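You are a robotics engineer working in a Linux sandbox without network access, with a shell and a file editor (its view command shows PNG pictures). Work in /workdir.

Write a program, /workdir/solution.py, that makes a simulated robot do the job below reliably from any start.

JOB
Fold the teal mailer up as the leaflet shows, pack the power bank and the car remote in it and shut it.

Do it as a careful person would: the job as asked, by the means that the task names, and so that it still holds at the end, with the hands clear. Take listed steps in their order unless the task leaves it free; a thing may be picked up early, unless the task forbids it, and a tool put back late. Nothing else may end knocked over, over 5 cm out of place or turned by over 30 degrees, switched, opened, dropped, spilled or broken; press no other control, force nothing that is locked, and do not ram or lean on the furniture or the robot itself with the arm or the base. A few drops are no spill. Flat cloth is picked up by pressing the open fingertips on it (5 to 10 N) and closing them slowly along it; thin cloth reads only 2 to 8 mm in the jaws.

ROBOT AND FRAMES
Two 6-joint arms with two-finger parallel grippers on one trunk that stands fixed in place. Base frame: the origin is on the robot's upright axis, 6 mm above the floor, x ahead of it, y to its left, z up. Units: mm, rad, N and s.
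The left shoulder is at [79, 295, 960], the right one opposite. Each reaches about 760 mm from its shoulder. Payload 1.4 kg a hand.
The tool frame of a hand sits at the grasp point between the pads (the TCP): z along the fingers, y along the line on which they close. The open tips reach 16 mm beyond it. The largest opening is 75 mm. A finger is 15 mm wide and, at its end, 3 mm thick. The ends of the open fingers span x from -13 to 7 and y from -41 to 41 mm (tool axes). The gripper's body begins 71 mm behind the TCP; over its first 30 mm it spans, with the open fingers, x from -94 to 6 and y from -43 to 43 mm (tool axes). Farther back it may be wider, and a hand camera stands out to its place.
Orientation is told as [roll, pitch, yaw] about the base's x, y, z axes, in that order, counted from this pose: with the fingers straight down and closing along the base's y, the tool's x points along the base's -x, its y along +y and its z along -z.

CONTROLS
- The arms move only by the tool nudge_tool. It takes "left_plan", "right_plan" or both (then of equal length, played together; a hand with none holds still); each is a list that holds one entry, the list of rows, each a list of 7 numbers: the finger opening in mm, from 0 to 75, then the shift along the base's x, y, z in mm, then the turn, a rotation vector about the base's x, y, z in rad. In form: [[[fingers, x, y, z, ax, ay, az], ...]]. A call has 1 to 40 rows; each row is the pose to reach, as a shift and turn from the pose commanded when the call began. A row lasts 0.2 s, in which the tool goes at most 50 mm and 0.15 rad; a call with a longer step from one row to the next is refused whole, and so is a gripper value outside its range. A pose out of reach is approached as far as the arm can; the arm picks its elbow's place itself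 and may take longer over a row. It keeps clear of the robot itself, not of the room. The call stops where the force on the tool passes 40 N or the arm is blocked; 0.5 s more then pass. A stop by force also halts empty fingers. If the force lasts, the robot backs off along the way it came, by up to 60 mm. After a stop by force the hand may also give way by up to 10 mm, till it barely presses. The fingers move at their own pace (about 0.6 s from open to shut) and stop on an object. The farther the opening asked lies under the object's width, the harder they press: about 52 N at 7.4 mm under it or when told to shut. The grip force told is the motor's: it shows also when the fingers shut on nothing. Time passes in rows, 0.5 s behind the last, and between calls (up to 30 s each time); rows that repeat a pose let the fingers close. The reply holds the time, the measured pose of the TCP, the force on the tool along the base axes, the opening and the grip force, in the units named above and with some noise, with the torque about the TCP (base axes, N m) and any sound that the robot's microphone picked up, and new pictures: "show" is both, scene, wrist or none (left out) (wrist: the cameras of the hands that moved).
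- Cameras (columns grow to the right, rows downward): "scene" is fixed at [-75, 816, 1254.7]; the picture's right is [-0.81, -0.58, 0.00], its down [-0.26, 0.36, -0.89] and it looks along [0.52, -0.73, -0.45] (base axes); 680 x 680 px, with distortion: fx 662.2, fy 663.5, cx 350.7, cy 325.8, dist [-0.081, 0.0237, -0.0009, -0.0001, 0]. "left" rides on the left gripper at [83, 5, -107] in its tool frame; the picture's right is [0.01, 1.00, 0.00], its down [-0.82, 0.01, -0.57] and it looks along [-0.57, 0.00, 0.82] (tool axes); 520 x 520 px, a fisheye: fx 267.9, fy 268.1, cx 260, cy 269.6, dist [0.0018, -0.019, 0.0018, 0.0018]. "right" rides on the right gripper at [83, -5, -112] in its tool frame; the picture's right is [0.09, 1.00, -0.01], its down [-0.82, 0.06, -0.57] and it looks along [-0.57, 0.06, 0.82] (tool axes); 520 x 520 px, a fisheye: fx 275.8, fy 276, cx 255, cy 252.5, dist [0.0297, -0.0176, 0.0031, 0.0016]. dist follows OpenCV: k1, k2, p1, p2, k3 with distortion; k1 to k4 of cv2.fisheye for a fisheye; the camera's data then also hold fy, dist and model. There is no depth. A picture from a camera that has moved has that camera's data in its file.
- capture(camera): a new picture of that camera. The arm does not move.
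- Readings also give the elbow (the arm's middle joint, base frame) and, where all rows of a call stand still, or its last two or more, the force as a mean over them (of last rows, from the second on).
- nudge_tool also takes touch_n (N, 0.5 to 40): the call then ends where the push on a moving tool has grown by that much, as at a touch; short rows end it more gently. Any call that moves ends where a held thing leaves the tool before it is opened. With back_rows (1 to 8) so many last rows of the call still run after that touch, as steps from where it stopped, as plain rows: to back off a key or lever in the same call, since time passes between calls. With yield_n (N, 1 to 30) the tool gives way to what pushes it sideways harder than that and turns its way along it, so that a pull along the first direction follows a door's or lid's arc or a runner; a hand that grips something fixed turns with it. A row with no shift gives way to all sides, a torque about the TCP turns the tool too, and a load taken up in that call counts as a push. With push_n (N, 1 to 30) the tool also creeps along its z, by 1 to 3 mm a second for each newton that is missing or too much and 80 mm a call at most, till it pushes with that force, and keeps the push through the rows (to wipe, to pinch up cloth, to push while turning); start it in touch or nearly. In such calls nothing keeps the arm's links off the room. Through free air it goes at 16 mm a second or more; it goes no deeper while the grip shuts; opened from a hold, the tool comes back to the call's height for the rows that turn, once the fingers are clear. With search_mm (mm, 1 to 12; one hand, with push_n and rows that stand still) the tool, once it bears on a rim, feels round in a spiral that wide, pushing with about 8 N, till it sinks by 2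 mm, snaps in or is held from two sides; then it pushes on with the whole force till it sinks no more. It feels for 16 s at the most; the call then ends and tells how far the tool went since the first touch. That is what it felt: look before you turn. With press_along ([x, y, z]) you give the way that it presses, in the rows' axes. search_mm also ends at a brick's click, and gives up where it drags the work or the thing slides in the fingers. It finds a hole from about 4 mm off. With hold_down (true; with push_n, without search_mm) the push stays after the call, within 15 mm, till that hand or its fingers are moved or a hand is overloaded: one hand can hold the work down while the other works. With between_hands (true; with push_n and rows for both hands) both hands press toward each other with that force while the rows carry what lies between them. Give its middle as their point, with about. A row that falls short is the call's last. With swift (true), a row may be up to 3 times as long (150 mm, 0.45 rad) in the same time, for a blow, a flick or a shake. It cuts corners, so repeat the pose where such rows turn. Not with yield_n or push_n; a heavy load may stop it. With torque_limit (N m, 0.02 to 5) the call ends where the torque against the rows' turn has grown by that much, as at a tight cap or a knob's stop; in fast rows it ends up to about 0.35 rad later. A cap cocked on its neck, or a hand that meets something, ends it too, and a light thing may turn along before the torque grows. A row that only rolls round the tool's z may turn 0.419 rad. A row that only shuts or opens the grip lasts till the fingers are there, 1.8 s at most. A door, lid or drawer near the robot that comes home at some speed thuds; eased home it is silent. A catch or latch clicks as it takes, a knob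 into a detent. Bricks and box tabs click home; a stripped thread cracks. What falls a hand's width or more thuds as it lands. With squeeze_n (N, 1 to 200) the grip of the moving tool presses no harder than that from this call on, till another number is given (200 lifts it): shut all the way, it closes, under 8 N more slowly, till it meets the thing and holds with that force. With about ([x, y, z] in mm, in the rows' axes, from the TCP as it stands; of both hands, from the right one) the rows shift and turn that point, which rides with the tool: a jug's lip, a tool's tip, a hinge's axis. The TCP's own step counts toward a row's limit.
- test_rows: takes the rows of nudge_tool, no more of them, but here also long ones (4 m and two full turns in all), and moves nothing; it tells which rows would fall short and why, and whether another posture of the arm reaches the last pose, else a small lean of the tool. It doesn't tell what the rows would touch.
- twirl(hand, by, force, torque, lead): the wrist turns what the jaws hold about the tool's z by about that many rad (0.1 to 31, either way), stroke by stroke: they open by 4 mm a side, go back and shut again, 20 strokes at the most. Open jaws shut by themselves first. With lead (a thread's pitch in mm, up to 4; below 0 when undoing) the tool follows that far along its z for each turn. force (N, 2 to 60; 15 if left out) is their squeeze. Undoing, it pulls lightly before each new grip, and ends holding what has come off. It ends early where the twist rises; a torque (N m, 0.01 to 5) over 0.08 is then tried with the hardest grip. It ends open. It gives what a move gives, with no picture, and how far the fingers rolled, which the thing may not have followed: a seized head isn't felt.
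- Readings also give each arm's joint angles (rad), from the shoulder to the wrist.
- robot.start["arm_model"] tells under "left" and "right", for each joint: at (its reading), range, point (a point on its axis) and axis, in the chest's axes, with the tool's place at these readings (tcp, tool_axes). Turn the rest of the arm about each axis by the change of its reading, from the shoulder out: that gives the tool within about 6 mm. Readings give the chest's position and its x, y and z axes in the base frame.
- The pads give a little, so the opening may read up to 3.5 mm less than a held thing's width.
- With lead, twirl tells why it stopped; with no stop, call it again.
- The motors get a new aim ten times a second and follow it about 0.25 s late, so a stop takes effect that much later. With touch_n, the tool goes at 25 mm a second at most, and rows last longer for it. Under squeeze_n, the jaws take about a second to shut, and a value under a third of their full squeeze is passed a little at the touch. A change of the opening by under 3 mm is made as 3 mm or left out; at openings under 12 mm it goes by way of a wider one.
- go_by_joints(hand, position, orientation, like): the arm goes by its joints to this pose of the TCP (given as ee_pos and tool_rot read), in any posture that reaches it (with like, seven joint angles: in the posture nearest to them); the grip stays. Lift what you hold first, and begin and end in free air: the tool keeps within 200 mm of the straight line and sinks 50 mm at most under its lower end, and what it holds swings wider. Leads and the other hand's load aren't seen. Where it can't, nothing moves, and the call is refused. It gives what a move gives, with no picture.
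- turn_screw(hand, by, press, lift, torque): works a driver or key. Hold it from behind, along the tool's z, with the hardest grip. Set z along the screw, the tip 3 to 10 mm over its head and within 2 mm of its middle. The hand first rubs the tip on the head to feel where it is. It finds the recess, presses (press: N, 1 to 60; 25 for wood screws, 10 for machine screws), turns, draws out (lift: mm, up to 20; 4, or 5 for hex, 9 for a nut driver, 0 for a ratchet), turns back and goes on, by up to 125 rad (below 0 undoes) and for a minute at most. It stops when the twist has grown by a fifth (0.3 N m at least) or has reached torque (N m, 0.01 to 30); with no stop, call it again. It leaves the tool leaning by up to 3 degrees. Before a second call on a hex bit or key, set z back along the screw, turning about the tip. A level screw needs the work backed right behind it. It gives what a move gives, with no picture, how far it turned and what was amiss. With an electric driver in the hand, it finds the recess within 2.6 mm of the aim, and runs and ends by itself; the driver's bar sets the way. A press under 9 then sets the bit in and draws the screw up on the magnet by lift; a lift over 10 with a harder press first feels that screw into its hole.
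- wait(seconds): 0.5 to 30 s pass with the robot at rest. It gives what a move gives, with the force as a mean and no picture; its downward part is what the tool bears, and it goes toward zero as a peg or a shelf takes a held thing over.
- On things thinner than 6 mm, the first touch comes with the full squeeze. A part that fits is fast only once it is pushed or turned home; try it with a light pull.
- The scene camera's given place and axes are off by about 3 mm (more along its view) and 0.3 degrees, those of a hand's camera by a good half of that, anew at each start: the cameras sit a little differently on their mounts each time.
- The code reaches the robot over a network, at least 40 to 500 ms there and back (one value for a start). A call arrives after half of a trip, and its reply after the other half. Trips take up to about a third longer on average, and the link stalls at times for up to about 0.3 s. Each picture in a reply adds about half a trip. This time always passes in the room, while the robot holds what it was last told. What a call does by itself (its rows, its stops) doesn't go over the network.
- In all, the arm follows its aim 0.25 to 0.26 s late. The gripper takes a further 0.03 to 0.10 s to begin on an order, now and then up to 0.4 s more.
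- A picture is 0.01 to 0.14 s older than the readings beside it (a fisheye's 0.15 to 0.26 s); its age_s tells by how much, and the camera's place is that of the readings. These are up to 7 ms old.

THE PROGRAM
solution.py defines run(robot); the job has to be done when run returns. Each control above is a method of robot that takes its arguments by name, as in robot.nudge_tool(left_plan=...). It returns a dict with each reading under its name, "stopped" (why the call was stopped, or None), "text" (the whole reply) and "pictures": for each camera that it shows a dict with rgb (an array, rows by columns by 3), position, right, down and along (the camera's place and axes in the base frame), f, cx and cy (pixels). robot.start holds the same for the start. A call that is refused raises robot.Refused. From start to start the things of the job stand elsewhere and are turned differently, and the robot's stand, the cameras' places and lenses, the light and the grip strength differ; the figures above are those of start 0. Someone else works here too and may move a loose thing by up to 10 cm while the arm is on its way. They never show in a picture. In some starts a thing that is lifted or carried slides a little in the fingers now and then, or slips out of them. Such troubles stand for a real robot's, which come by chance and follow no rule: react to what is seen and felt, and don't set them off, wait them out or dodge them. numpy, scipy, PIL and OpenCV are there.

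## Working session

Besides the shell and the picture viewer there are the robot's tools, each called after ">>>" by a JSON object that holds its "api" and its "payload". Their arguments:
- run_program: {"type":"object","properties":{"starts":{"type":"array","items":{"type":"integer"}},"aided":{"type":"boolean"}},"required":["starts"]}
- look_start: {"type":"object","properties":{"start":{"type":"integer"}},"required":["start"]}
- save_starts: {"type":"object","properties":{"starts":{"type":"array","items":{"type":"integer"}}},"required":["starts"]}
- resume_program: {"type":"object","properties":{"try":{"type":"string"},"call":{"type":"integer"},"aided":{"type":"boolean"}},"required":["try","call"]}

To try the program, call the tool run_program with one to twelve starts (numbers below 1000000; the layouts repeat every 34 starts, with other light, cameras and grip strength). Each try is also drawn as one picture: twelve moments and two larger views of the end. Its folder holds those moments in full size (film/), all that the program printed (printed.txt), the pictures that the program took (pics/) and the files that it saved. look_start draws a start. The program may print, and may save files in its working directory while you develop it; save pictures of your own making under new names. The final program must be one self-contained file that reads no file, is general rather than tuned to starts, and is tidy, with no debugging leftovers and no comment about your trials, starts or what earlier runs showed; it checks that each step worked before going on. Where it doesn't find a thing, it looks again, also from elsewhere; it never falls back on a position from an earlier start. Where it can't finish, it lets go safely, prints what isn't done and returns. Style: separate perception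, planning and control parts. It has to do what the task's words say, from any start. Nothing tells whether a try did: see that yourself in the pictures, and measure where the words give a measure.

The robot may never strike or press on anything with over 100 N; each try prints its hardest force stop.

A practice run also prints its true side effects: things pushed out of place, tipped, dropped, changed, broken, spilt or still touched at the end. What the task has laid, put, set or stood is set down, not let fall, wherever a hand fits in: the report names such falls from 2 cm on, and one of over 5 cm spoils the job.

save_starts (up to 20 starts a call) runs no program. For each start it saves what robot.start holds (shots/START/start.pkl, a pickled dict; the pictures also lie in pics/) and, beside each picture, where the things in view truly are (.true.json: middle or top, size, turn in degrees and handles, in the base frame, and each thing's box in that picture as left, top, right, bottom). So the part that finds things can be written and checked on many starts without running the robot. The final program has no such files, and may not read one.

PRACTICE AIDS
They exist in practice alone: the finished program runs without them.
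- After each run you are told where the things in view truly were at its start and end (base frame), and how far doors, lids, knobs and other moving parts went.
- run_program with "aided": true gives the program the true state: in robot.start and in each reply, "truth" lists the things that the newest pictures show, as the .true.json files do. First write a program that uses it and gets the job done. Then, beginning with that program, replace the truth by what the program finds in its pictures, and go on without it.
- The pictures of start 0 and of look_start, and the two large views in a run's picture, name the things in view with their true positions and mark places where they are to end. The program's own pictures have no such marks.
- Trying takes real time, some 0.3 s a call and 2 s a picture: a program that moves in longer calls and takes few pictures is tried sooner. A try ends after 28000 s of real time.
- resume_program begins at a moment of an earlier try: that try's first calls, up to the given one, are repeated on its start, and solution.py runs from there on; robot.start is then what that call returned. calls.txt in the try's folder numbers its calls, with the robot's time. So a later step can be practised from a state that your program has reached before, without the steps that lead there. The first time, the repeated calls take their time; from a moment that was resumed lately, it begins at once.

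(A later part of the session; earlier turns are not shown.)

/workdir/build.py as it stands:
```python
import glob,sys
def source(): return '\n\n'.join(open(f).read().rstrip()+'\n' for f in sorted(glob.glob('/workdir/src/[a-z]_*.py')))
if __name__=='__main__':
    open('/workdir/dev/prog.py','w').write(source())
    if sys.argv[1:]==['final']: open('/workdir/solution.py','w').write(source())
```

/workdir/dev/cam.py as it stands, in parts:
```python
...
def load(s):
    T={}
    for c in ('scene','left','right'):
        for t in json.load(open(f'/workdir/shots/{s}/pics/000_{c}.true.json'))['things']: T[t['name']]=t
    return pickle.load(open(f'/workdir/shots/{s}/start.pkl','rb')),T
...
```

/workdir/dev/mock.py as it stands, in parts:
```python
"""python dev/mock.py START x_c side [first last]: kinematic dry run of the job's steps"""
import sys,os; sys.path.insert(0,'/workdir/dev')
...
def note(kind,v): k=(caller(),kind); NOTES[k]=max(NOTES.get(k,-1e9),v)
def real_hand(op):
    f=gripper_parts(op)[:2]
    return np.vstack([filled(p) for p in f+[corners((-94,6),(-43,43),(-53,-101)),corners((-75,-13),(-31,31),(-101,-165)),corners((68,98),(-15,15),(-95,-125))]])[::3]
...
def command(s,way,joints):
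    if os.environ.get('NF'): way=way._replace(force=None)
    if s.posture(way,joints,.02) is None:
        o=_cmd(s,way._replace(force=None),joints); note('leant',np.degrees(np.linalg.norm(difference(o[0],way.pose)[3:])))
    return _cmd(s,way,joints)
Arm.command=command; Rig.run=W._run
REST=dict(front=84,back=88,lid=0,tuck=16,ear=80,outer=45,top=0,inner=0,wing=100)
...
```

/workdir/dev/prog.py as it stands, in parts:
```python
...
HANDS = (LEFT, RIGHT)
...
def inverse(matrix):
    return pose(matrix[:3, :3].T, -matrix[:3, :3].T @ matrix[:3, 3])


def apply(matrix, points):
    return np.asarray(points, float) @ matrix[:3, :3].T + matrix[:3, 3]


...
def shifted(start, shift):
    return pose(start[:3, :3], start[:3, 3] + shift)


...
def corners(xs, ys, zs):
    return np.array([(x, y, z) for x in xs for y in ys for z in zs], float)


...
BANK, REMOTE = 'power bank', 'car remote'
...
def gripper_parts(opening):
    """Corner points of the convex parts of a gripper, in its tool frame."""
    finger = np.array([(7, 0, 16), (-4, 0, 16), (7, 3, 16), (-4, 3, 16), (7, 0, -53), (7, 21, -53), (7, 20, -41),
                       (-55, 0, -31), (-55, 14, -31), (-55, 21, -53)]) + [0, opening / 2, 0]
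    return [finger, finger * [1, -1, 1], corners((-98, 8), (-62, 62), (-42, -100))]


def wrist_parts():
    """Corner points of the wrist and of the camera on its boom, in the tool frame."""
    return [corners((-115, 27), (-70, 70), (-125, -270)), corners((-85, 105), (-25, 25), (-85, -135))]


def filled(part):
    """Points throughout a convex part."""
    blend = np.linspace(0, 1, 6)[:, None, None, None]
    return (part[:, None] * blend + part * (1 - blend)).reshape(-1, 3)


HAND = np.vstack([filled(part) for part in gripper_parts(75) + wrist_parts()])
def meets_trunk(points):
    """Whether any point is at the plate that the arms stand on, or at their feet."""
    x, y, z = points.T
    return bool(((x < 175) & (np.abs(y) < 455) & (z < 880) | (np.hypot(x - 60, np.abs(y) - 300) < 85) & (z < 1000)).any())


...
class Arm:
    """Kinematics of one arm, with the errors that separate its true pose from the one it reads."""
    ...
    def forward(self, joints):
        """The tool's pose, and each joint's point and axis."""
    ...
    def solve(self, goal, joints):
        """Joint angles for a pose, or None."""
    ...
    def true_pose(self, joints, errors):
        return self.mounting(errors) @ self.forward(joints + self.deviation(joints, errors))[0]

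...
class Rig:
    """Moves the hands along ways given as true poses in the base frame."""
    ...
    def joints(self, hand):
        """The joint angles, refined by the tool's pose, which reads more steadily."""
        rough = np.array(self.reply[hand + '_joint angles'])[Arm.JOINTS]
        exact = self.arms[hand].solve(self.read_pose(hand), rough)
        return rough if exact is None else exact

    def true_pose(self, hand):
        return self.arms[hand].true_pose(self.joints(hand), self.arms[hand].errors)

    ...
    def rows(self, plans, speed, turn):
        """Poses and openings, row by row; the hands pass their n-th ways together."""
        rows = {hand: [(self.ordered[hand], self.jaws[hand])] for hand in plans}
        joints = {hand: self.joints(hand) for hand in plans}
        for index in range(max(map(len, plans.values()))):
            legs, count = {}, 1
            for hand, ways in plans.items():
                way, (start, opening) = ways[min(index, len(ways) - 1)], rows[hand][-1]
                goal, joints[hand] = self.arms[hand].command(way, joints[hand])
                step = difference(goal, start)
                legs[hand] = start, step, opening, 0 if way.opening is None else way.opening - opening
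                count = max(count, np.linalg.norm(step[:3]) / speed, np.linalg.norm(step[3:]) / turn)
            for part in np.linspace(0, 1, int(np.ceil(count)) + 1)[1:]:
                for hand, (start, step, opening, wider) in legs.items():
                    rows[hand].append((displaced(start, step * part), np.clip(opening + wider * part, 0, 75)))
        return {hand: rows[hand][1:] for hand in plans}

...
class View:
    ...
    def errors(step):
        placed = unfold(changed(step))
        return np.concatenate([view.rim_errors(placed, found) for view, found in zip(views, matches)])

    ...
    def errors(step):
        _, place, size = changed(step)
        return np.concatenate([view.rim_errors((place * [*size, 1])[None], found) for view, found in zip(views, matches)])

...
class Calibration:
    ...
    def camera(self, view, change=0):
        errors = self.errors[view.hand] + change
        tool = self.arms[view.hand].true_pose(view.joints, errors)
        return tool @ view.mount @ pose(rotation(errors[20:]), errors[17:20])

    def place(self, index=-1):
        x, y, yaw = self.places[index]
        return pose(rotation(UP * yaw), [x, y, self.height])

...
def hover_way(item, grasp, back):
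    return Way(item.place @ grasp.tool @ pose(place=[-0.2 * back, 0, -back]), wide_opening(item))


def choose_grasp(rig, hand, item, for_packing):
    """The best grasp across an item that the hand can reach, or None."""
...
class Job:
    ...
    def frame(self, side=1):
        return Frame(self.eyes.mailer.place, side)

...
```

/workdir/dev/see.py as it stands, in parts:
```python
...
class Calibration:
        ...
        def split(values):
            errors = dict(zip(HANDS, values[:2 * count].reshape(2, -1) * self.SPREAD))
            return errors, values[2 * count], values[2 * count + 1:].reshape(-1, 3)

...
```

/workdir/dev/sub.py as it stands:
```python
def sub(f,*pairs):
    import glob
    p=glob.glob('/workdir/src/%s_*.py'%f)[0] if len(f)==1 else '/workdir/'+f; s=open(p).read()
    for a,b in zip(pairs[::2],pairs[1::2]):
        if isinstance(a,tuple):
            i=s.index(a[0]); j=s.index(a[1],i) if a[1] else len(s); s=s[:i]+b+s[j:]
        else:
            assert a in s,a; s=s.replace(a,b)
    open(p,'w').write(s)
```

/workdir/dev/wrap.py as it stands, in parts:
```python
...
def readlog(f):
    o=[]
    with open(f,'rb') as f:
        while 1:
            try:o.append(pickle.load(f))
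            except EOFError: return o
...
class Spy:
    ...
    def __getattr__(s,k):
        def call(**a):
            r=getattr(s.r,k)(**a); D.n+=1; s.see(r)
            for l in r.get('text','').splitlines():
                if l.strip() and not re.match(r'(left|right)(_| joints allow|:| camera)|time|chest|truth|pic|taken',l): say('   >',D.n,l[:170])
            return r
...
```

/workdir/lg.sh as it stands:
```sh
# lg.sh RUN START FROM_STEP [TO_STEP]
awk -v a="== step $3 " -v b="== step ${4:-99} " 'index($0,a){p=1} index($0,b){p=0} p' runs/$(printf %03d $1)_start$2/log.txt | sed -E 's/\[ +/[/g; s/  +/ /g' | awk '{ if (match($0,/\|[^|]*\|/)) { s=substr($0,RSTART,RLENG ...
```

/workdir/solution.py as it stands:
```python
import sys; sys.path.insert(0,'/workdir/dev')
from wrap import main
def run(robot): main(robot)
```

```bash
cd /workdir; bash lg.sh 93 974 8 9 | cut -c1-260 | head -40; echo; bash lg.sh 93 1014 6 7 | cut -c1-200 | sed -n '18,75p'
```

```text
== step 8 pack the car remote and the power bank
300 pack+1 l e[0 -2 0] F[0 0 1] o26/0 r e[-1 -1 -1] F[0 -3 -1] o30/0 |426 1 y-91|
301 reach_for+16 l e[0 -1 1] F[-1 0 0] o60/0 
 ITEM car remote [456.3 338.5] -175 [72.3 36.1] ([440.0, 346.0, 739.0], -173.0, [73.0, 36.0, 16.0], 0)
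303 reach_for+16 l e[1 -3 0] F[0 -1 1] o60/0 
 ITEM car remote NOT SEEN ([355.0, 379.0, 739.0], -174.0, [73.0, 36.0, 16.0], 0)
305 look_again_for+2 l e[0 -1 0] F[0 -3 -1] o75/0 
 ITEM car remote [371.1 373.1] -176 [73. 36.5] ([355.0, 379.0, 739.0], -174.0, [73.0, 36.0, 16.0], 0)
307 reach_for+16 l e[-1 -1 -1] F[0 -1 0] o61/0 
 ITEM car remote [373. 374.4] -175 [72.9 36.5] ([355.0, 379.0, 739.0], -174.0, [73.0, 36.0, 16.0], 0)
 > 309 stops so far: 1, the hardest at 54 N
 > 309 stopped in row 3 (left hand): the force on the tool passed its limit at 54 N (the readings are from after the stop) (hand on the robot's body); the commanded pose is now 
309 reach_for+16 l e[-1 -21 36] F[1 0 5] o61/0 
== SAYS Trying again, as stopped in row 3 (left hand): the force on the tool passed its limit at 54 N (the readings are from after the stop) (hand on the robot's body); the commanded pose is now the measured one
 > 310 stops so far: 1, the hardest at 54 N
310 retreat+9 l e[0 0 0] F[0 2 7] o75/0 
 > 311 stops so far: 1, the hardest at 54 N
311 retreat+9 l e[2 1 -1] F[-1 0 -1] o75/0 
 > 312 stops so far: 1, the hardest at 54 N
312 retreat+9 l e[3 0 -1] F[1 -3 -1] o75/0 
 > 313 stops so far: 1, the hardest at 54 N
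313 retreat+9 r e[0 0 0] F[1 0 0] o50/0 
 > 314 stops so far: 1, the hardest at 54 N
314 retreat+9 r e[0 0 0] F[0 -2 -2] o50/0 
 > 315 stops so far: 1, the hardest at 54 N
315 retreat+9 r e[1 0 1] F[0 2 1] o50/0 
 > 316 stops so far: 1, the hardest at 54 N
316 persist+5 l e[1 0 -2] F[0 -1 0] o75/0 r e[1 -1 0] F[1 -1 0] o50/0 
 SEEN 0s [434.3 -6.1] -92.6
 > 319 stops so far: 1, the hardest at 54 N
319 pack+1 l e[3 0 -1] F[0 0 -1] o75/0 r e[0 1 1] F[0 0 1] o50/0 
 > 320 stops so far: 1, the hardest at 54 N
320 reach_for+16 l e[2 -1 -1] F[0 2 0] o61/0 
 ITEM car remote [372.6 374.4] -175 [72.8 36.4] ([355.0, 379.0, 739.0], -174.0, [73.0, 36.0, 16.0], 0)
 > 322 stops so far: 1, the hardest at 54 N
322 reach_for+16 l e[3 -2 -1] F[1 -1 1] o61/0 
 ITEM car remote [372.4 373.6] -175 [71.7 35.9] ([355.0, 379.0, 739.0], -174.0, [73.0, 36.0, 16.0], 0)
 > 324 stops so far: 1, the hardest at 54 N
324 pick_up+1 l e[3 -1 -1] F[0 -1 -1] o61/0 
 > 325 stops so far: 1, the hardest at 54 N

222 raise_side+8 l e[-1 0 -1] F[1 -1 0] o0/43 |489 -2 y-90 t5|
223 raise_side+9 r e[4 -2 1] F[6 -3 10] o2/57 l e[-1 2 -2] F[-2 2 -2] o0/43 |490 -4 y-91|lo=11 lt=7 li=6 front=90 ro=1
224 raise_side+10 l e[1 1 2] F[-5 -4 2] o0/43 lo=90 li=4
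225 raise_side+11 l e[1 0 0] F[-1 1 -2] o0/43 lt=1 li=1
226 raise_side+12 l e[1 -1 0] F[1 2 1] o0/44 
 SEEN 0s [497. -3.7] -90.4 back=71(71) lo=41(90)
228 right_back+5 l e[1 0 3] F[0 0 1] o0/43 
229 right_back+7 l e[-1 1 -1] F[-1 -5 1] o0/43 lw=3 back=93 lo=43
230 right_back+8 l e[0 -2 -1] F[-1 4 0] o0/43 back=90
231 right_back+10 l e[0 1 0] F[-1 -1 -1] o0/43 |490 -3 y-91|
 SEEN 0s [497. -4.] -90.5 back=91(90)
233 roll_side+7 l e[0 -2 3] F[-1 2 -2] o0/43 
234 roll_side+8 l e[1 0 0] F[-1 -1 0] o0/42 lo=89
235 roll_side+10 l e[2 2 2] F[-3 -1 3] o28/0 lt=12 li=9
236 roll_side+10 l e[0 1 2] F[-4 1 4] o31/0 lt=33
237 roll_side+10 l e[0 0 0] F[-2 -1 6] o28/1 lt=67
238 roll_side+10 l e[-4 -2 -3] F[0 0 7] o29/1 lt=98
239 roll_side+10 l e[-4 -2 -4] F[0 -1 10] o29/4 li=19
240 roll_side+10 l e[-3 -1 -4] F[1 1 5] o32/2 li=30
241 roll_side+10 l e[0 -2 -1] F[0 -1 3] o29/1 li=41
242 roll_side+10 l e[0 -2 -1] F[-1 -2 1] o23/2 li=58
 > 243 stopped in row 2 (left hand): the held thing left the tool; the commanded pose is now the measured one
244 roll_side+10 l e[1 1 0] F[-1 -2 2] o19/0 |492 -4 y-92|lt=81 li=87
245 roll_side+10 l e[-1 -1 -1] F[0 0 0] o14/0 lt=70 li=108
 > 246 stops so far: 1, the hardest at 40 N
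 > 246 stopped in row 1 (right hand): the force on the tool passed its limit at 40 N (the readings are from after the stop); the commanded pose is now the measured one
246 latch+4 l e[-2 0 -3] F[0 1 0] o8/57 |493 -3 y-91|back=88 lt=72 front=88 tab 81.8 1.1
== SAYS Trying again, as stopped in row 1 (right hand): the force on the tool passed its limit at 40 N (the readings are from after the stop); the commanded pose is now the measured one
 > 247 stops so far: 1, the hardest at 40 N
247 retreat+9 l e[1 0 0] F[0 -1 0] o28/0 |493 -2 y-91|lt=70
 > 248 stops so far: 1, the hardest at 40 N
248 retreat+9 l e[0 -1 -2] F[0 1 -1] o28/0 |492 -2 y-91|
 > 249 stops so far: 1, the hardest at 40 N
249 retreat+9 l e[3 -1 1] F[2 -3 -2] o28/0 
 > 250 stops so far: 1, the hardest at 40 N
250 retreat+9 r e[1 0 0] F[0 -1 0] o22/0 
 > 251 stops so far: 1, the hardest at 40 N
251 retreat+9 r e[2 1 -4] F[-1 -2 -1] o22/0 
 > 252 stops so far: 1, the hardest at 40 N
252 retreat+9 r e[1 0 -1] F[0 0 1] o22/0 
 > 253 stops so far: 1, the hardest at 40 N
253 persist+5 l e[-2 -2 -1] F[0 -2 0] o28/0 r e[0 0 1] F[0 -1 -1] o22/0 
 SEEN 1s [498.6 -2.1] -90.8 lfe=82(90) lo=90(90) lt=53(70) li=50(109)
 > 256 stops so far: 1, the hardest at 40 N
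256 holding+3 l e[1 2 0] F[-1 0 2] o28/0 
 > 257 stops so far: 1, the hardest at 40 N
257 hold_front+3 r e[0 -2 1] F[0 0 2] o40/0 
 > 258 stops so far: 1, the hardest at 40 N
258 hold_front+4 r e[2 -1 -1] F[0 -1 1] o40/0 
 > 259 stops so far: 1, the hardest at 40 N
259 hold_front+5 r e[2 -1 -1] F[1 0 1] o2/58 
 > 260 stops so far: 1, the hardest at 40 N
260 holding+5 r e[4 -1 -2] F[0 1 6] o2/56 
 > 261 stops so far: 1, the hardest at 40 N
261 roll_side+7 l e[3 3 2] F[0 0 2] o36/0 
 > 262 stops so far: 1, the hardest at 40 N
262 roll_side+8 l e[6 -1 1] F[-1 1 -2] o36/0 
 > 263 stops so far: 1, the hardest at 40 N
```

```bash
cd /workdir && sed -i "s/|time|chest|truth|pic|taken'/|time|chest|truth|pic|taken|stops so far'/" dev/wrap.py && cat > /tmp/c.py <<'E'
import sys; sys.path.insert(0,'/workdir/dev')
from wrap import *
d='/workdir/runs/093_start974/'
job=pickle.load(open(glob.glob(d+'state_8_*')[0],'rb'))[0]
O={o[1]:o for o in readlog(d+'ord.pkl')}
rig=job.rig
for n in (303,307,309,320,322,324):
    o=O[n]; P=o[2]['left']; pts=apply(P,HAND)
    x,y,z=pts.T
    print(n,P[:3,3],'x',P[:3,0].round(2).tolist(),'z',P[:3,2].round(2).tolist(),'minx(z<880)',x[z<880].min().round(),'foot',np.hypot(x-60,abs(y)-300)[z<1000].min().round(),'cam',apply(P,[83,0,-107]))
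for n in (307,309,322):
    it=O[n][6][REMOTE]; g=choose_grasp(rig,'left',it,True); print(it.place[:3,3],g and g.lean)
    g=g or choose_grasp(rig,'left',it,False)
    for h in (100,35,0):
        P=hover_way(it,g,h).pose; x,y,z=apply(P,HAND).T
        print('  ',h,g.lean,P[:3,3],P[:3,2].round(2).tolist(),x[z<880].min().round(),np.hypot(x-60,abs(y)-300)[z<1000].min().round())
print(rig.arms['left'].errors[11:].round(3).tolist(),rig.arms['right'].errors[11:].round(3).tolist(), rig.arms['left'].points[0])
E
python3 /tmp/c.py; sed -n '307,310p' runs/093_start974/calls.txt | cut -c1-600; grep -h "robot's body" runs/*/log.txt runs/*/printed.txt | cut -c1-200 | head -20
```

```text
303 [420.8 341.2 771.5] x [-0.84, -0.1, -0.54] z [0.53, 0.08, -0.84] minx(z<880) 258.0 foot 196.0 cam [294.5 324.4 817.3]
307 [305.9 368.1 830.6] x [-0.84, -0.1, -0.53] z [0.53, 0.05, -0.85] minx(z<880) 154.0 foot 93.0 cam [179.5 354.  877.1]
309 [316.1 373.8 807.8] x [-0.85, -0.1, -0.52] z [0.51, 0.08, -0.85] minx(z<880) 154.0 foot 105.0 cam [190.6 357.3 856. ]
320 [307.8 369.1 830.6] x [-0.84, -0.11, -0.53] z [0.53, 0.06, -0.85] minx(z<880) 156.0 foot 95.0 cam [181.5 354.2 877.1]
322 [336.3 372.6 771.3] x [-0.84, -0.11, -0.53] z [0.53, 0.06, -0.85] minx(z<880) 174.0 foot 117.0 cam [210.  357.3 817.7]
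324 [351.7 373.8 739.5] x [-0.84, -0.1, -0.53] z [0.53, 0.06, -0.85] minx(z<880) 189.0 foot 132.0 cam [225.3 359.3 785.9]
[371.1 373.1 740.1] 38
   100 38 [320.2 369.1 844.1] [0.61, 0.05, -0.79] 159.0 102.0
   35 38 [349.8 371.4 784.9] [0.61, 0.05, -0.79] 183.0 107.0
   0 38 [365.8 372.7 753. ] [0.61, 0.05, -0.79] 199.0 123.0
[373.  374.4 740.1] 38
   100 38 [322.  370.1 844.1] [0.61, 0.05, -0.79] 161.0 104.0
   35 38 [351.7 372.6 784.9] [0.61, 0.05, -0.79] 184.0 109.0
   0 38 [367.7 373.9 753. ] [0.61, 0.05, -0.79] 200.0 125.0
[372.6 374.4 740.1] 38
   100 38 [321.7 370.  844.1] [0.61, 0.05, -0.79] 160.0 103.0
   35 38 [351.3 372.6 784.9] [0.61, 0.05, -0.79] 184.0 109.0
   0 38 [367.3 373.9 753. ] [0.61, 0.05, -0.79] 200.0 125.0
[-7.228, 0.068, 1.561, -0.002, -0.015, -0.003, 0.721, 2.884, -0.984, -0.004, 0.006, 0.004] [7.228, -0.068, -1.561, 0.002, -0.029, -0.008, 1.707, 1.367, -3.265, -0.007, 0.003, 0.001] [ 60.  300.  919.1]
307 610.7 s nudge_tool
308 610.9 s capture
309 612.2 s nudge_tool
310 613.8 s nudge_tool
6  BAD ["right hand out of reach, approached as far as the arm canrow 20 (row 20: the arm would meet the robot's body; short by 21.0 mm and 0.0 rad)"]
10  BAD ["right hand out of reach, approached as far as the arm canrow 22 (row 22: the arm would meet the robot's body; short by 9.0 mm and 0.122 rad)"]
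HALT left hand out of reach, approached as far as the arm can row 11 (row 11: the arm would meet the robot's body; short by 19.0 mm and 0.0 rad)
   > 16 left hand out of reach, approached as far as the arm can: row 2 (row 2: the arm would meet the robot's body; short by 10.0 mm and 0.017 rad)
== FAILED Halted left hand out of reach, approached as far as the arm can row 2 (row 2: the arm would meet the robot's body; short by 10.0 mm and 0.017 rad)
   > 97 right hand out of reach, approached as far as the arm can: row 8 (row 8: the arm would meet the robot's body; short by 15.0 mm and 0.0 rad)
== SAYS Trying again, as right hand out of reach, approached as far as the arm can row 8 (row 8: the arm would meet the robot's body; short by 15.0 mm and 0.0 rad)
   > 110 right hand out of reach, approached as far as the arm can: row 6 (row 6: the arm would meet the robot's body; short by 14.0 mm and 0.0 rad)
== SAYS Trying again, as right hand out of reach, approached as far as the arm can row 6 (row 6: the arm would meet the robot's body; short by 14.0 mm and 0.0 rad)
   > 123 right hand out of reach, approached as far as the arm can: row 6 (row 6: the arm would meet the robot's body; short by 13.0 mm and 0.0 rad)
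== FAILED Halted right hand out of reach, approached as far as the arm can row 6 (row 6: the arm would meet the robot's body; short by 13.0 mm and 0.0 rad)
   > 309 stopped in row 3 (left hand): the force on the tool passed its limit at 54 N (the readings are from after the stop) (hand on the robot's body); the commanded pose is now 
== SAYS Trying again, as stopped in row 3 (left hand): the force on the tool passed its limit at 54 N (the readings are from after the stop) (hand on the robot's body); the commanded pose is now the m
RuntimeError: ["right hand out of reach, approached as far as the arm canrow 20 (row 20: the arm would meet the robot's body; short by 21.0 mm and 0.0 rad)"]
RuntimeError: ["right hand out of reach, approached as far as the arm canrow 22 (row 22: the arm would meet the robot's body; short by 9.0 mm and 0.122 rad)"]
```

```bash
cd /workdir && cat > /tmp/p.py <<'E'
import json,numpy as np,cv2
j=json.load(open('start0/pics/000_scene.json')); im=cv2.imread('start0/pics/000_scene.png')
R=np.array([j['right'],j['down'],j['along']]); t=np.array(j['position']); K=np.array([[j['f'],0,j['cx']],[0,j['fy'],j['cy']],[0,0,1]])
def px(P): return cv2.projectPoints((np.array(P,float)-t)@R.T,np.zeros(3),np.zeros(3),K,np.array(j['dist']))[0][:,0]
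im=cv2.resize(np.clip(im*1.6,0,255).astype(np.uint8),None,fx=2,fy=2)
for z,c in ((850,(0,0,255)),(865,(0,255,0))):
    a=np.linspace(0,6.3,30); 
    for P in (np.c_[60+40*np.cos(a),300+40*np.sin(a),a*0+z],[[150,y,z] for y in range(0,431,10)]+[[x,430,z] for x in range(150,-100,-10)]):
        cv2.polylines(im,[(px(P)*2).astype(np.int32)],False,c,1)
cv2.imwrite('/tmp/a.png',im[560:1260,560:1360])
E
python3 /tmp/p.py
```

```text
(no output)
```

View /tmp/a.png

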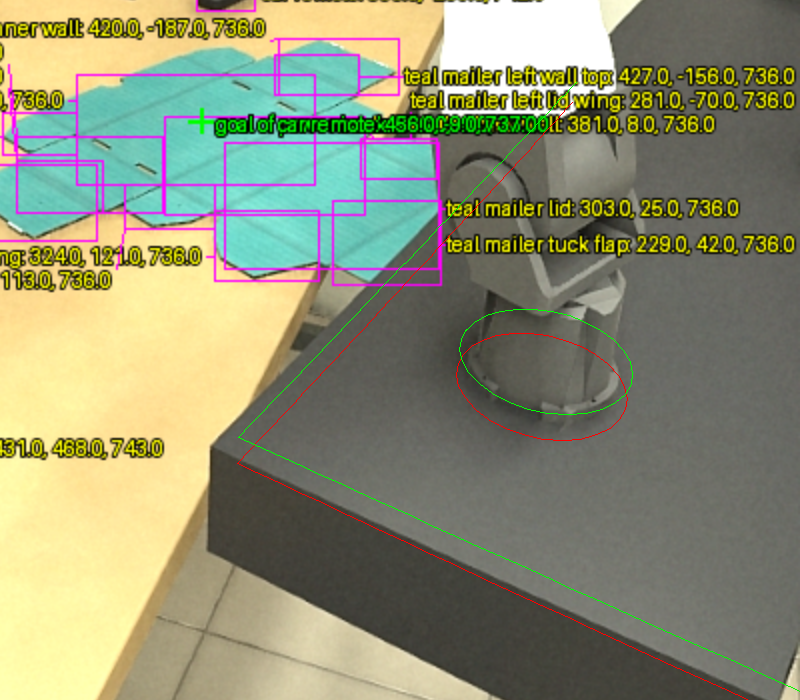

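```bash
cd /workdir && cat > /tmp/c.py <<'E'
import sys; sys.path.insert(0,'/workdir/dev')
from wrap import *
from mock import real_hand
import collections
worst=collections.defaultdict(list); offs=[]
H=real_hand(60)
for d in sorted(glob.glob('/workdir/runs/08[56]_*')+glob.glob('/workdir/runs/09[13]_*')):
    job=pickle.load(open(glob.glob(d+'/state_1_*')[0],'rb'))[0]
    fix=job.eyes.fix; p=job.eyes.mailer.place[:3,3]; off=p-apply(inverse(fix),p); offs.append(off)
    names={int(l.split()[0]):l.split()[1] for l in open(d+'/log.txt') if l[0].isdigit()}
    q={h:np.array([0,.8,1.3,.8,1.57,0]) for h in HANDS}
    for o in readlog(d+'/ord.pkl'):
        for h in HANDS:
            P=o[2][h]
            if P[0,3]>420: continue
            arm=job.rig.arms[h]; j=arm.solve(P,q[h])
            if j is None: continue
            x,y,z=apply(inverse(fix)@arm.true_pose(j,arm.errors),H).T
            c=np.linalg.norm(np.maximum(0,[x-160,abs(y)-440,abs(z-830)-30]),axis=0).min()
            worst[names.get(o[1])].append((round(c),d.split('start')[1],o[1]))
print(np.percentile(offs,[0,10,50,90,100],axis=0))
for k,v in sorted(worst.items(),key=lambda kv:min(kv[1]))[:12]: print(k,sorted(v)[:6])
E
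python3 /tmp/c.py
```

```text
[[-10.7  -8.1  -1.1]
 [ -9.5  -6.9  -0.9]
 [ -0.8   0.1   1.6]
 [  8.4   5.8   2.7]
 [ 11.9   8.2   3.4]]
shut+10 [(0, '220', 400), (37, '220', 420), (58, '113', 361), (59, '184', 380), (61, '289', 397), (62, '220', 400)]
lay_crosswise+8 [(0, '534', 97), (0, '534', 110), (0, '534', 123), (22, '534', 91), (37, '428', 113), (46, '857', 80)]
retreat+9 [(0, '534', 98), (0, '534', 99), (0, '534', 100), (0, '534', 101), (0, '534', 111), (0, '534', 112)]
reach_for+16 [(2, '974', 309), (6, '974', 307), (7, '974', 320), (22, '974', 322), (28, '675', 91), (30, '428', 90)]
survey+6 [(22, '113', 57), (32, '604', 65), (38, '933', 33), (39, '780', 57), (40, '780', 16), (42, '780', 55)]
fold_ears+7 [(26, '113', 178), (29, '974', 187), (30, '974', 261), (32, '675', 178), (32, '675', 252), (32, '892', 174)]
spread_wings+9 [(33, '1044', 407), (34, '113', 354), (34, '428', 394), (38, '184', 373), (38, '393', 403), (39, '358', 411)]
reach_for+15 [(34, '4', 85), (39, '3', 85), (45, '3', 87), (49, '4', 87), (55, '1', 142), (66, '12', 293)]
shut+14 [(37, '220', 402), (62, '220', 402), (79, '1044', 425), (81, '428', 406), (82, '220', 422), (88, '113', 363)]
pick_up+1 [(37, '974', 104), (39, '974', 324), (42, '745', 311), (45, '892', 293), (46, '857', 275), (53, '675', 95)]
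pick_up+2 [(37, '974', 105), (39, '974', 325), (42, '745', 312), (45, '892', 294), (46, '857', 276), (53, '675', 96)]
pick_up+4 [(37, '974', 106), (38, '974', 326), (46, '745', 313), (46, '857', 277), (53, '675', 97), (55, '1', 146)]
```

```bash
cd /workdir && python3 - <<'E'
import sys; sys.path.insert(0,'dev')
from sub import sub
sub('b','((x < 175) & (np.abs(y) < 455) & (z < 880) |','((x < 180) & (np.abs(y) < 460) & (z < 900) |')
sub('c','''                goal, joints[hand] = self.arms[hand].command(way, joints[hand])
''','''                while meets_trunk(apply(way.pose, HAND)):
                    way = way._replace(pose=shifted(way.pose, [3, 0, 0]))
                goal, joints[hand] = self.arms[hand].command(way, joints[hand])
''','"""Poses and openings, row by row; the hands pass their n-th ways together."""','"""Poses and openings, row by row; the hands pass their n-th ways together and keep clear of the trunk."""')
s=open('dev/mock.py').read()
s=s.replace("Arm.command=command;","""_rows=Rig.rows
def rows(s,plans,*a):
    for ws in plans.values():
        for w in ws:
            k=0
            while meets_trunk(apply(w.pose,HAND)+[k,0,0]): k+=3
            if k: note('pushed',k)
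    return _rows(s,plans,*a)
Rig.rows=rows
Arm.command=command;""")
open('dev/mock.py','w').write(s)
E
python3 build.py; for a in "0 365 1" "12 365 -1" "7 405 1" "28 490 -1"; do NF=1 python3 dev/mock.py $a | tail -3; echo; done
```

```text
calls 258 time 633 reach_for+16 leant 2; lay_crosswise+9 hands near -29; fold_front+13 hands near -25; fold_back+10 hands near -26; fold_back+13 hands near -29; turn_to_face+12 pushed 9; fold_ears+7 pushed 3; shut+9 pushed 54

calls 270 time 659 look_again_for+2 pushed 21; set_aside+7 leant 14; lay_crosswise+9 hands near -28; lay_crosswise+8 hands near -30; fold_front+13 hands near -25; fold_back+10 hands near -26; fold_back+13 hands near -29; turn_to_face+6 leant 2; turn_to_face+12 pushed 15; fold_ears+7 pushed 3; shut+9 pushed 45

calls 272 time 663 lay_crosswise+9 hands near -32; fold_front+13 hands near -25; fold_back+10 hands near -26; fold_back+13 hands near -29; turn_to_face+6 leant 2; fold_ears+7 pushed 3; shut+9 pushed 39

calls 266 time 651 look_again_for+2 leant 14; lay_crosswise+9 leant 14; lay_crosswise+10 leant 2; lay_crosswise+9 hands near -33; lay_crosswise+10 hands near -33; lift_flap+12 leant 2; lift_flap+14 leant 4; fold_front+13 hands near -25; fold_back+10 hands near -26; fold_back+13 hands near -29; fold_ears+7 leant 4; right_back+5 leant 7; right_back+8 leant 4; look_into_box+4 leant 7; fold_against+9 leant 7; fold_against+11 leant 2; catch_tuck+5 leant 2
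```

```bash
cd /workdir && sed -n 118,152p src/b_shapes.py; cat > /tmp/c.py <<'E'
import sys; sys.path.insert(0,'/workdir/dev')
from wrap import *
from mock import real_hand
H=real_hand(60)
cl=lambda p:np.linalg.norm(np.maximum(0,[p[...,0]-160,abs(p[...,1])-440,abs(p[...,2]-830)-30]),axis=0).min().round()
for d in sorted(glob.glob('/workdir/runs/093_*')):
    job=pickle.load(open(glob.glob(d+'/state_1_*')[0],'rb'))[0]
    fix=job.eyes.fix
    names={int(l.split()[0]):l.split()[1] for l in open(d+'/log.txt') if l[0].isdigit()}
    for o in readlog(d+'/ord.pkl'):
        if names.get(o[1])=='shut+9':
            P=o[2]['left'];arm=job.rig.arms['left']; j=arm.solve(P,np.array([0,.8,1.3,.8,1.57,0])); T=arm.true_pose(j,arm.errors); _,pts,ax=arm.forward(j)
            c=apply(T,[-44,0,-166]); out=ax[4]*np.sign(ax[4]@(pts[4]-c))
            print(d[-5:],o[5].place[0,3].round(),cl(apply(T,H)),c,c+45*out,pts[3],cl(apply(T,HAND)),cl(apply(T,HAND[HAND[:,2]>-215])))
E
python3 /tmp/c.py
```

```text
    half, radius = item.size / 2, CORNER_RADII[item.name]
    octant = np.array([half - [radius, radius, drop] + (radius - inset) * np.array([cos(angle), sin(angle), 0])
                       for angle in (0, 30, 60, 90) for inset, drop in ((0, 3), (0.9, 0.9), (3, 0))])
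    return (octant[:, None] * corners(*[(-1, 1)] * 3)).reshape(-1, 3) / item.size


def mailer_parts(mailer):
    return [apply(placed, panel.outline) for placed, panel in zip(unfold(mailer), PANELS.values())]


def gripper_parts(opening):
    """Corner points of the convex parts of a gripper, in its tool frame."""
    finger = np.array([(7, 0, 16), (-4, 0, 16), (7, 3, 16), (-4, 3, 16), (7, 0, -53), (7, 21, -53), (7, 20, -41),
                       (-55, 0, -31), (-55, 14, -31), (-55, 21, -53)]) + [0, opening / 2, 0]
    return [finger, finger * [1, -1, 1], corners((-98, 8), (-62, 62), (-42, -100))]


def wrist_parts():
    """Corner points of the wrist and of the camera on its boom, in the tool frame."""
    return [corners((-115, 27), (-70, 70), (-125, -270)), corners((-85, 105), (-25, 25), (-85, -135))]


def filled(part):
    """Points throughout a convex part."""
    blend = np.linspace(0, 1, 6)[:, None, None, None]
    return (part[:, None] * blend + part * (1 - blend)).reshape(-1, 3)


HAND = np.vstack([filled(part) for part in gripper_parts(75) + wrist_parts()])


def meets_trunk(points):
    """Whether any point is at the plate that the arms stand on, or at their feet."""
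    x, y, z = points.T
    return bool(((x < 180) & (np.abs(y) < 460) & (z < 900) | (np.hypot(x - 60, np.abs(y) - 300) < 85) & (z < 1000)).any())
t1014 496.0 125.0 [306.9  39.  913.8] [324.1  20.3 950.9] [262.2  81.5 957. ] 58.0 62.0
t1044 421.0 56.0 [240.9  56.5 906.2] [256.1  36.5 943.5] [208.  104.8 946.7] 14.0 14.0
rt745 432.0 71.0 [243.8  36.5 921.1] [258.5  15.4 958. ] [211.   83.5 964.5] 28.0 28.0
rt780 428.0 65.0 [243.1  57.3 916.8] [257.8  37.6 954.5] [204.5 106.6 957.6] 24.0 24.0
rt815 432.0 65.0 [245.7  39.8 909.9] [260.5  19.4 947.2] [213.4  89.1 952.6] 18.0 18.0
rt821 435.0 69.0 [248.2  48.6 913.6] [263.   29.2 951.4] [213.1  98.6 955.3] 23.0 23.0
rt857 428.0 66.0 [241.2  32.6 918.5] [255.3  11.1 955.5] [204.5  80.3 960.3] 25.0 25.0
rt892 423.0 54.0 [235.3  30.1 904.2] [249.9   7.8 940.4] [204.8  78.6 946.7] 10.0 10.0
rt933 422.0 55.0 [236.7  39.2 906.5] [250.2  19.4 944.6] [202.8  89.5 948.5] 13.0 13.0
rt974 434.0 65.0 [252.6  55.8 902.3] [270.5  34.3 937.5] [222.4 105.2 940.7] 13.0 13.0
```

```bash
cd /workdir && python3 - <<'E'
import sys; sys.path.insert(0,'dev')
from sub import sub
sub('b','HAND = np.vstack([filled(part) for part in gripper_parts(75) + wrist_parts()])','''# Points of the gripper, its stem and its camera.
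HAND = np.vstack([filled(part) for part in gripper_parts(75) + [
    corners((-80, -8), (-36, 36), (-100, -200)), corners((60, 102), (-20, 20), (-90, -132))]])''',
'"""Corner points of the wrist and of the camera on its boom, in the tool frame."""','"""Corner points of boxes around the wrist and the camera\'s boom, in the tool frame."""')
E
python3 build.py; for a in "0 365 1" "12 365 -1" ; do NF=1 python3 dev/mock.py $a | tail -3; echo; done; bash lg.sh 93 1044 8 9 | grep -v "look_into\|examine_box\|SEEN 0s" | cut -c1-200
```

```text
calls 258 time 631 reach_for+16 leant 2; lay_crosswise+9 hands near -29; fold_front+13 hands near -25; fold_back+10 hands near -26; fold_back+13 hands near -29; turn_to_face+12 pushed 6

calls 270 time 658 look_again_for+2 pushed 21; set_aside+7 leant 14; lay_crosswise+9 hands near -28; lay_crosswise+8 hands near -30; fold_front+13 hands near -25; fold_back+10 hands near -26; fold_back+13 hands near -29; turn_to_face+6 leant 2; turn_to_face+12 pushed 9

== step 8 pack the car remote and the power bank
294 pack+1 l e[0 0 -2] F[1 0 0] o26/0 r e[-1 -1 -1] F[-1 -3 0] o30/0 |430 -6 y-93|
295 reach_for+16 l e[0 -1 -1] F[0 0 1] o63/0 
 ITEM car remote [482.6 340.1] 5 [77.3 38.6] ([482.0, 345.0, 742.0], 6.0, [77.0, 39.0, 17.0], 0)
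297 reach_for+16 l e[0 -2 0] F[0 -2 1] o63/0 
 ITEM car remote [481.8 340.1] 5 [76.4 38.2] ([482.0, 345.0, 742.0], 6.0, [77.0, 39.0, 17.0], 0)
299 pick_up+1 l e[0 -1 -1] F[0 -1 0] o63/0 
300 pick_up+2 l e[0 0 0] F[0 -1 1] o38/52 
301 pick_up+4 l e[0 -2 -1] F[0 1 -1] o38/52 
302 put_in+4 l e[1 -1 -1] F[-2 -2 0] o38/52 
303 put_in+5 l e[1 -1 1] F[-1 0 2] o38/52 
304 put_in+7 l e[1 -1 1] F[1 -1 1] o45/0 
305 put_in+8 l e[0 0 -1] F[2 2 0] o45/0 
306 handle+19 l e[0 -1 1] F[1 -2 -1] o45/0 
 COVERED 3192 ('power bank', array([444., 40., 6.]), 71, 0, [93.0, 54.0, 16.0]) ('car remote', array([-47., 3., 10.]), -90, 0, [77.0, 39.0, 17.0])
315 reach_for+16 r e[-1 -1 -2] F[0 -1 0] o75/0 
 ITEM power bank [438.7 -458.6] 157 [91.3 53.6] ([447.0, -451.0, 741.0], -22.0, [93.0, 54.0, 16.0], 0)
317 reach_for+16 r e[-1 0 -1] F[-1 0 1] o75/0 
 ITEM power bank [439.3 -458.8] 157 [91.4 53.7] ([447.0, -451.0, 741.0], -22.0, [93.0, 54.0, 16.0], 0)
319 pick_up+1 r e[0 -2 -1] F[0 -1 1] o75/0 
320 pick_up+2 r e[0 -3 -2] F[-1 0 0] o54/52 
321 pick_up+4 r e[-1 -3 -3] F[-1 -2 -2] o54/52 
 > 322 stopped in row 5 (right hand): the held thing left the tool; the commanded pose is now the measured one
322 put_in+4 r e[355 46 -63] F[-1 2 -1] o0/41 
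323 handle+17 r e[0 0 0] F[0 -1 0] o64/0 
324 handle+18 r e[1 0 -1] F[0 -1 -1] o64/0 
325 handle+19 r e[-1 -1 -1] F[0 -1 0] o64/0 
 COVERED 3284 ('power bank', array([420., 33., 6.]), 82, 0, [93.0, 54.0, 16.0]) ('car remote', array([-47., 3., 10.]), -90, 0, [77.0, 39.0, 17.0])
334 reach_for+16 r e[-1 2 -1] F[-1 -3 0] o72/0 
 ITEM power bank [432.6 -434.7] 168 [91.6 53.7] ([441.0, -427.0, 741.0], -11.0, [93.0, 54.0, 16.0], 0)
336 reach_for+16 r e[-1 1 -1] F[0 1 1] o72/0 
 ITEM power bank [433.8 -432.9] 168 [91.6 53.7] ([441.0, -427.0, 741.0], -11.0, [93.0, 54.0, 16.0], 0)
338 reach_for+16 r e[2 1 1] F[1 -2 1] o72/0 
 ITEM power bank [433.9 -432.6] 168 [91.6 53.7] ([441.0, -427.0, 741.0], -11.0, [93.0, 54.0, 16.0], 0)
340 pick_up+1 r e[1 0 1] F[-1 0 1] o72/0 
341 pick_up+2 r e[0 0 1] F[0 -2 1] o54/52 
342 pick_up+4 r e[0 -2 -2] F[-1 1 -2] o54/52 
343 put_in+4 r e[1 -1 -1] F[2 -2 -1] o54/52 
344 put_in+5 r e[0 2 0] F[0 1 1] o54/52 |423 -7 y-96|
345 put_in+7 r e[-1 2 1] F[1 0 2] o60/0 |420 -7 y-97|
346 put_in+8 r e[-1 0 0] F[0 4 0] o60/0 
347 handle+19 r e[1 0 0] F[0 -3 -1] o60/0 
 COVERED 8312 ('power bank', array([21., 12., 9.]), 3, 0, [93.0, 54.0, 16.0]) ('car remote', array([-48., 3., 10.]), -89, 0, [77.0, 39.0, 17.0])
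```

```bash
cd /workdir && for d in runs/09[13]_*; do echo -n "${d#*start}: "; grep COVERED $d/log.txt | tail -1 | sed -E 's/array//g; s/ +/ /g; s/\.0//g'; done; echo; grep -B1 -A1 -E "^[0-9]+ (put_in\+[45]|set_aside\+[23]|pick_up\+[24]) .* o[0-9]/" runs/09[13]_*/log.txt runs/08[56]_*/log.txt | sed -E 's/\[ +/[/g; s/  +/ /g; s/runs.//; s/.log.txt//' | cut -c1-150; echo; bash lg.sh 93 892 8 9 | grep -v "look_into\|examine_box\|SEEN 0s" | cut -c1-200 | sed -n '14,60p'
```

```text
358:  COVERED 8296 ('power bank', ([15., 14., 9.]), 5, 0, [99, 58, 16]) ('car remote', ([-52., 1., 10.]), -88, 0, [68, 34, 17])
393:  COVERED 7672 ('power bank', ([15., 12., 10.]), 3, 0, [96, 56, 17]) ('car remote', ([-50., -2., 10.]), -89, 0, [67, 33, 16])
428:  COVERED 9000 ('power bank', ([19., 13., 10.]), 5, 0, [99, 58, 17]) ('car remote', ([-52., 3., 10.]), -88, 0, [77, 38, 17])
463:  COVERED 8448 ('power bank', ([-18., 13., 10.]), -4, 0, [97, 57, 16]) ('car remote', ([51., 2., 10.]), -90, 0, [73, 36, 17])
499:  COVERED 6968 ('power bank', ([-18., 12., 10.]), -3, 0, [87, 51, 17]) ('car remote', ([44., -2., 10.]), 87, 0, [75, 37, 16])
534: 569:  COVERED 7764 ('power bank', ([-18., 11., 10.]), -2, 0, [89, 52, 16]) ('car remote', ([46., -5., 10.]), -90, 0, [77, 38, 17])
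604:  COVERED 7996 ('power bank', ([19., 12., 10.]), 4, 0, [94, 55, 17]) ('car remote', ([-48., 2., 9.]), -89, 0, [75, 38, 15])
639:  COVERED 7568 ('power bank', ([-20., 12., 9.]), -2, 0, [90, 53, 16]) ('car remote', ([44., -3., 10.]), -90, 0, [70, 35, 17])
675:  COVERED 7392 ('power bank', ([-20., 10., 9.]), -4, 0, [90, 53, 16]) ('car remote', ([48., -4., 10.]), -90, 0, [77, 39, 17])
1014:  COVERED 7072 ('power bank', ([-17., 10., 9.]), -2, 0, [88, 52, 15]) ('car remote', ([47., -2., 10.]), -90, 0, [73, 36, 16])
1044:  COVERED 8312 ('power bank', ([21., 12., 9.]), 3, 0, [93, 54, 16]) ('car remote', ([-48., 3., 10.]), -89, 0, [77, 39, 17])
745:  COVERED 7360 ('power bank', ([-17., 10., 10.]), -4, 0, [89, 52, 16]) ('car remote', ([46., -1., 10.]), 88, 0, [73, 37, 16])
780:  COVERED 8428 ('power bank', ([18., 13., 10.]), 3, 0, [97, 57, 16]) ('car remote', ([-49., 3., 10.]), -87, 0, [72, 36, 16])
815:  COVERED 7092 ('power bank', ([-16., 10., 9.]), -1, 0, [87, 51, 16]) ('car remote', ([46., 3., 10.]), 88, 0, [73, 36, 16])
821:  COVERED 7812 ('power bank', ([19., 12., 9.]), 3, 0, [89, 52, 16]) ('car remote', ([-44., 1., 9.]), -89, 0, [75, 38, 16])
857:  COVERED 6628 ('power bank', ([-16., 11., 10.]), -2, 0, [85, 50, 16]) ('car remote', ([43., -1., 10.]), 88, 0, [68, 34, 17])
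892:  COVERED 8060 ('power bank', ([-14., 14., 9.]), -3, 0, [95, 56, 16]) ('car remote', ([51., -3., 9.]), 87, 0, [73, 36, 15])
933:  COVERED 8076 ('power bank', ([-19., 12., 10.]), -3, 0, [96, 56, 16]) ('car remote', ([50., -1., 10.]), -90, 0, [74, 37, 17])
974:  COVERED 7604 ('power bank', ([17., 9., 9.]), 2, 0, [92, 54, 15]) ('car remote', ([-46., 3., 10.]), -89, 0, [73, 36, 16])

091_start639- > 113 stopped in row 4 (left hand): the held thing left the tool; the commanded pose is now the measured one
091_start639:113 set_aside+3 l e[1 3 12] F[0 -2 2] o0/29 |452 -17 y-91|
091_start639-114 handle+17 l e[1 1 1] F[0 2 2] o62/0 |452 -17 y-91|
--
093_start1044- > 65 stopped in row 8 (right hand): the held thing left the tool; the commanded pose is now the measured one
093_start1044:65 set_aside+2 r e[33 18 1] F[2 2 1] o0/35 |358 -118 y114|
093_start1044-66 handle+17 r e[0 1 0] F[-1 -1 0] o64/0 |358 -118 y114|
--
093_start1044- > 322 stopped in row 5 (right hand): the held thing left the tool; the commanded pose is now the measured one
093_start1044:322 put_in+4 r e[355 46 -63] F[-1 2 -1] o0/41 |430 -6 y-93|
093_start1044-323 handle+17 r e[0 0 0] F[0 -1 0] o64/0 |430 -6 y-93|
--
093_start933- > 303 stopped in row 6 (left hand): the held thing left the tool; the commanded pose is now the measured one
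093_start933:303 put_in+4 l e[-323 8 -65] F[0 1 -1] o0/42 |438 -9 y-93|
093_start933-304 handle+17 l e[0 1 0] F[0 0 0] o66/0 |438 -9 y-93|
--
085_start12- > 298 stopped in row 20 (right hand): the held thing left the tool; the commanded pose is now the measured one
085_start12:298 put_in+4 r e[148 -5 -14] F[0 0 -1] o0/38 |474 5 y-91|
085_start12-299 handle+17 r e[0 -1 -1] F[0 1 0] o59/0 |474 5 y-91|

 ITEM car remote [319. -461.3] 124 [73.6 36.8] ([318.0, -461.0, 740.0], 124.0, [73.0, 36.0, 15.0], 0)
301 handle+19 r e[0 -1 0] F[-1 0 0] o61/0 
302 reach_for+16 r e[0 0 -1] F[0 1 1] o61/0 
 ITEM car remote [321.6 -463.1] 125 [72.2 36.1] ([318.0, -461.0, 740.0], 124.0, [73.0, 36.0, 15.0], 0)
304 reach_for+16 r e[1 -1 -1] F[0 0 0] o61/0 
 ITEM car remote [322. -464.7] 124 [72.5 36.2] ([318.0, -461.0, 740.0], 124.0, [73.0, 36.0, 15.0], 0)
306 pick_up+1 r e[1 -2 -1] F[-1 -2 1] o61/0 
307 pick_up+2 r e[1 -2 -1] F[0 1 0] o36/54 
308 pick_up+4 r e[0 -2 -2] F[1 1 -3] o36/54 
309 put_in+4 r e[0 -2 -1] F[1 -3 0] o36/54 
310 put_in+5 r e[1 -1 0] F[-1 0 1] o36/54 
311 put_in+7 r e[0 -2 -1] F[2 0 1] o42/0 
312 put_in+8 r e[1 -1 -1] F[-2 2 -1] o42/0 
313 handle+19 r e[1 0 -1] F[0 -3 -1] o42/0 
 COVERED 3052 ('power bank', array([-350., 51., 6.]), -85, 0, [95.0, 56.0, 16.0]) ('car remote', array([47., -5., 9.]), -90, 0, [73.0, 36.0, 15.0])
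322 reach_for+16 l e[2 -1 2] F[1 -3 0] o75/0 
 ITEM power bank [478.8 340.5] -175 [92.9 54.6] ([477.0, 340.0, 740.0], -175.0, [95.0, 56.0, 16.0], 0)
324 reach_for+16 l e[1 -1 1] F[1 -2 0] o75/0 
 ITEM power bank [478.8 341.8] -175 [92.3 54.2] ([477.0, 340.0, 740.0], -175.0, [95.0, 56.0, 16.0], 0)
326 pick_up+1 l e[1 -1 0] F[0 0 0] o75/0 
327 pick_up+2 l e[1 0 0] F[1 -1 1] o55/54 
328 pick_up+4 l e[1 -2 -3] F[0 1 -3] o55/54 
329 put_in+4 l e[1 -2 -2] F[-2 -3 -2] o55/54 
330 put_in+5 l e[1 2 1] F[-1 -1 0] o55/54 |419 -8 y-87|
331 put_in+7 l e[2 2 1] F[1 1 2] o60/0 |417 -8 y-87|
332 put_in+8 l e[1 0 -1] F[1 -2 0] o61/0 tuck=16
333 handle+19 l e[1 -1 0] F[1 -2 0] o61/0 
 COVERED 8060 ('power bank', array([-14., 14., 9.]), -3, 0, [95.0, 56.0, 16.0]) ('car remote', array([51., -3., 9.]), 87, 0, [73.0, 36.0, 15.0])
```

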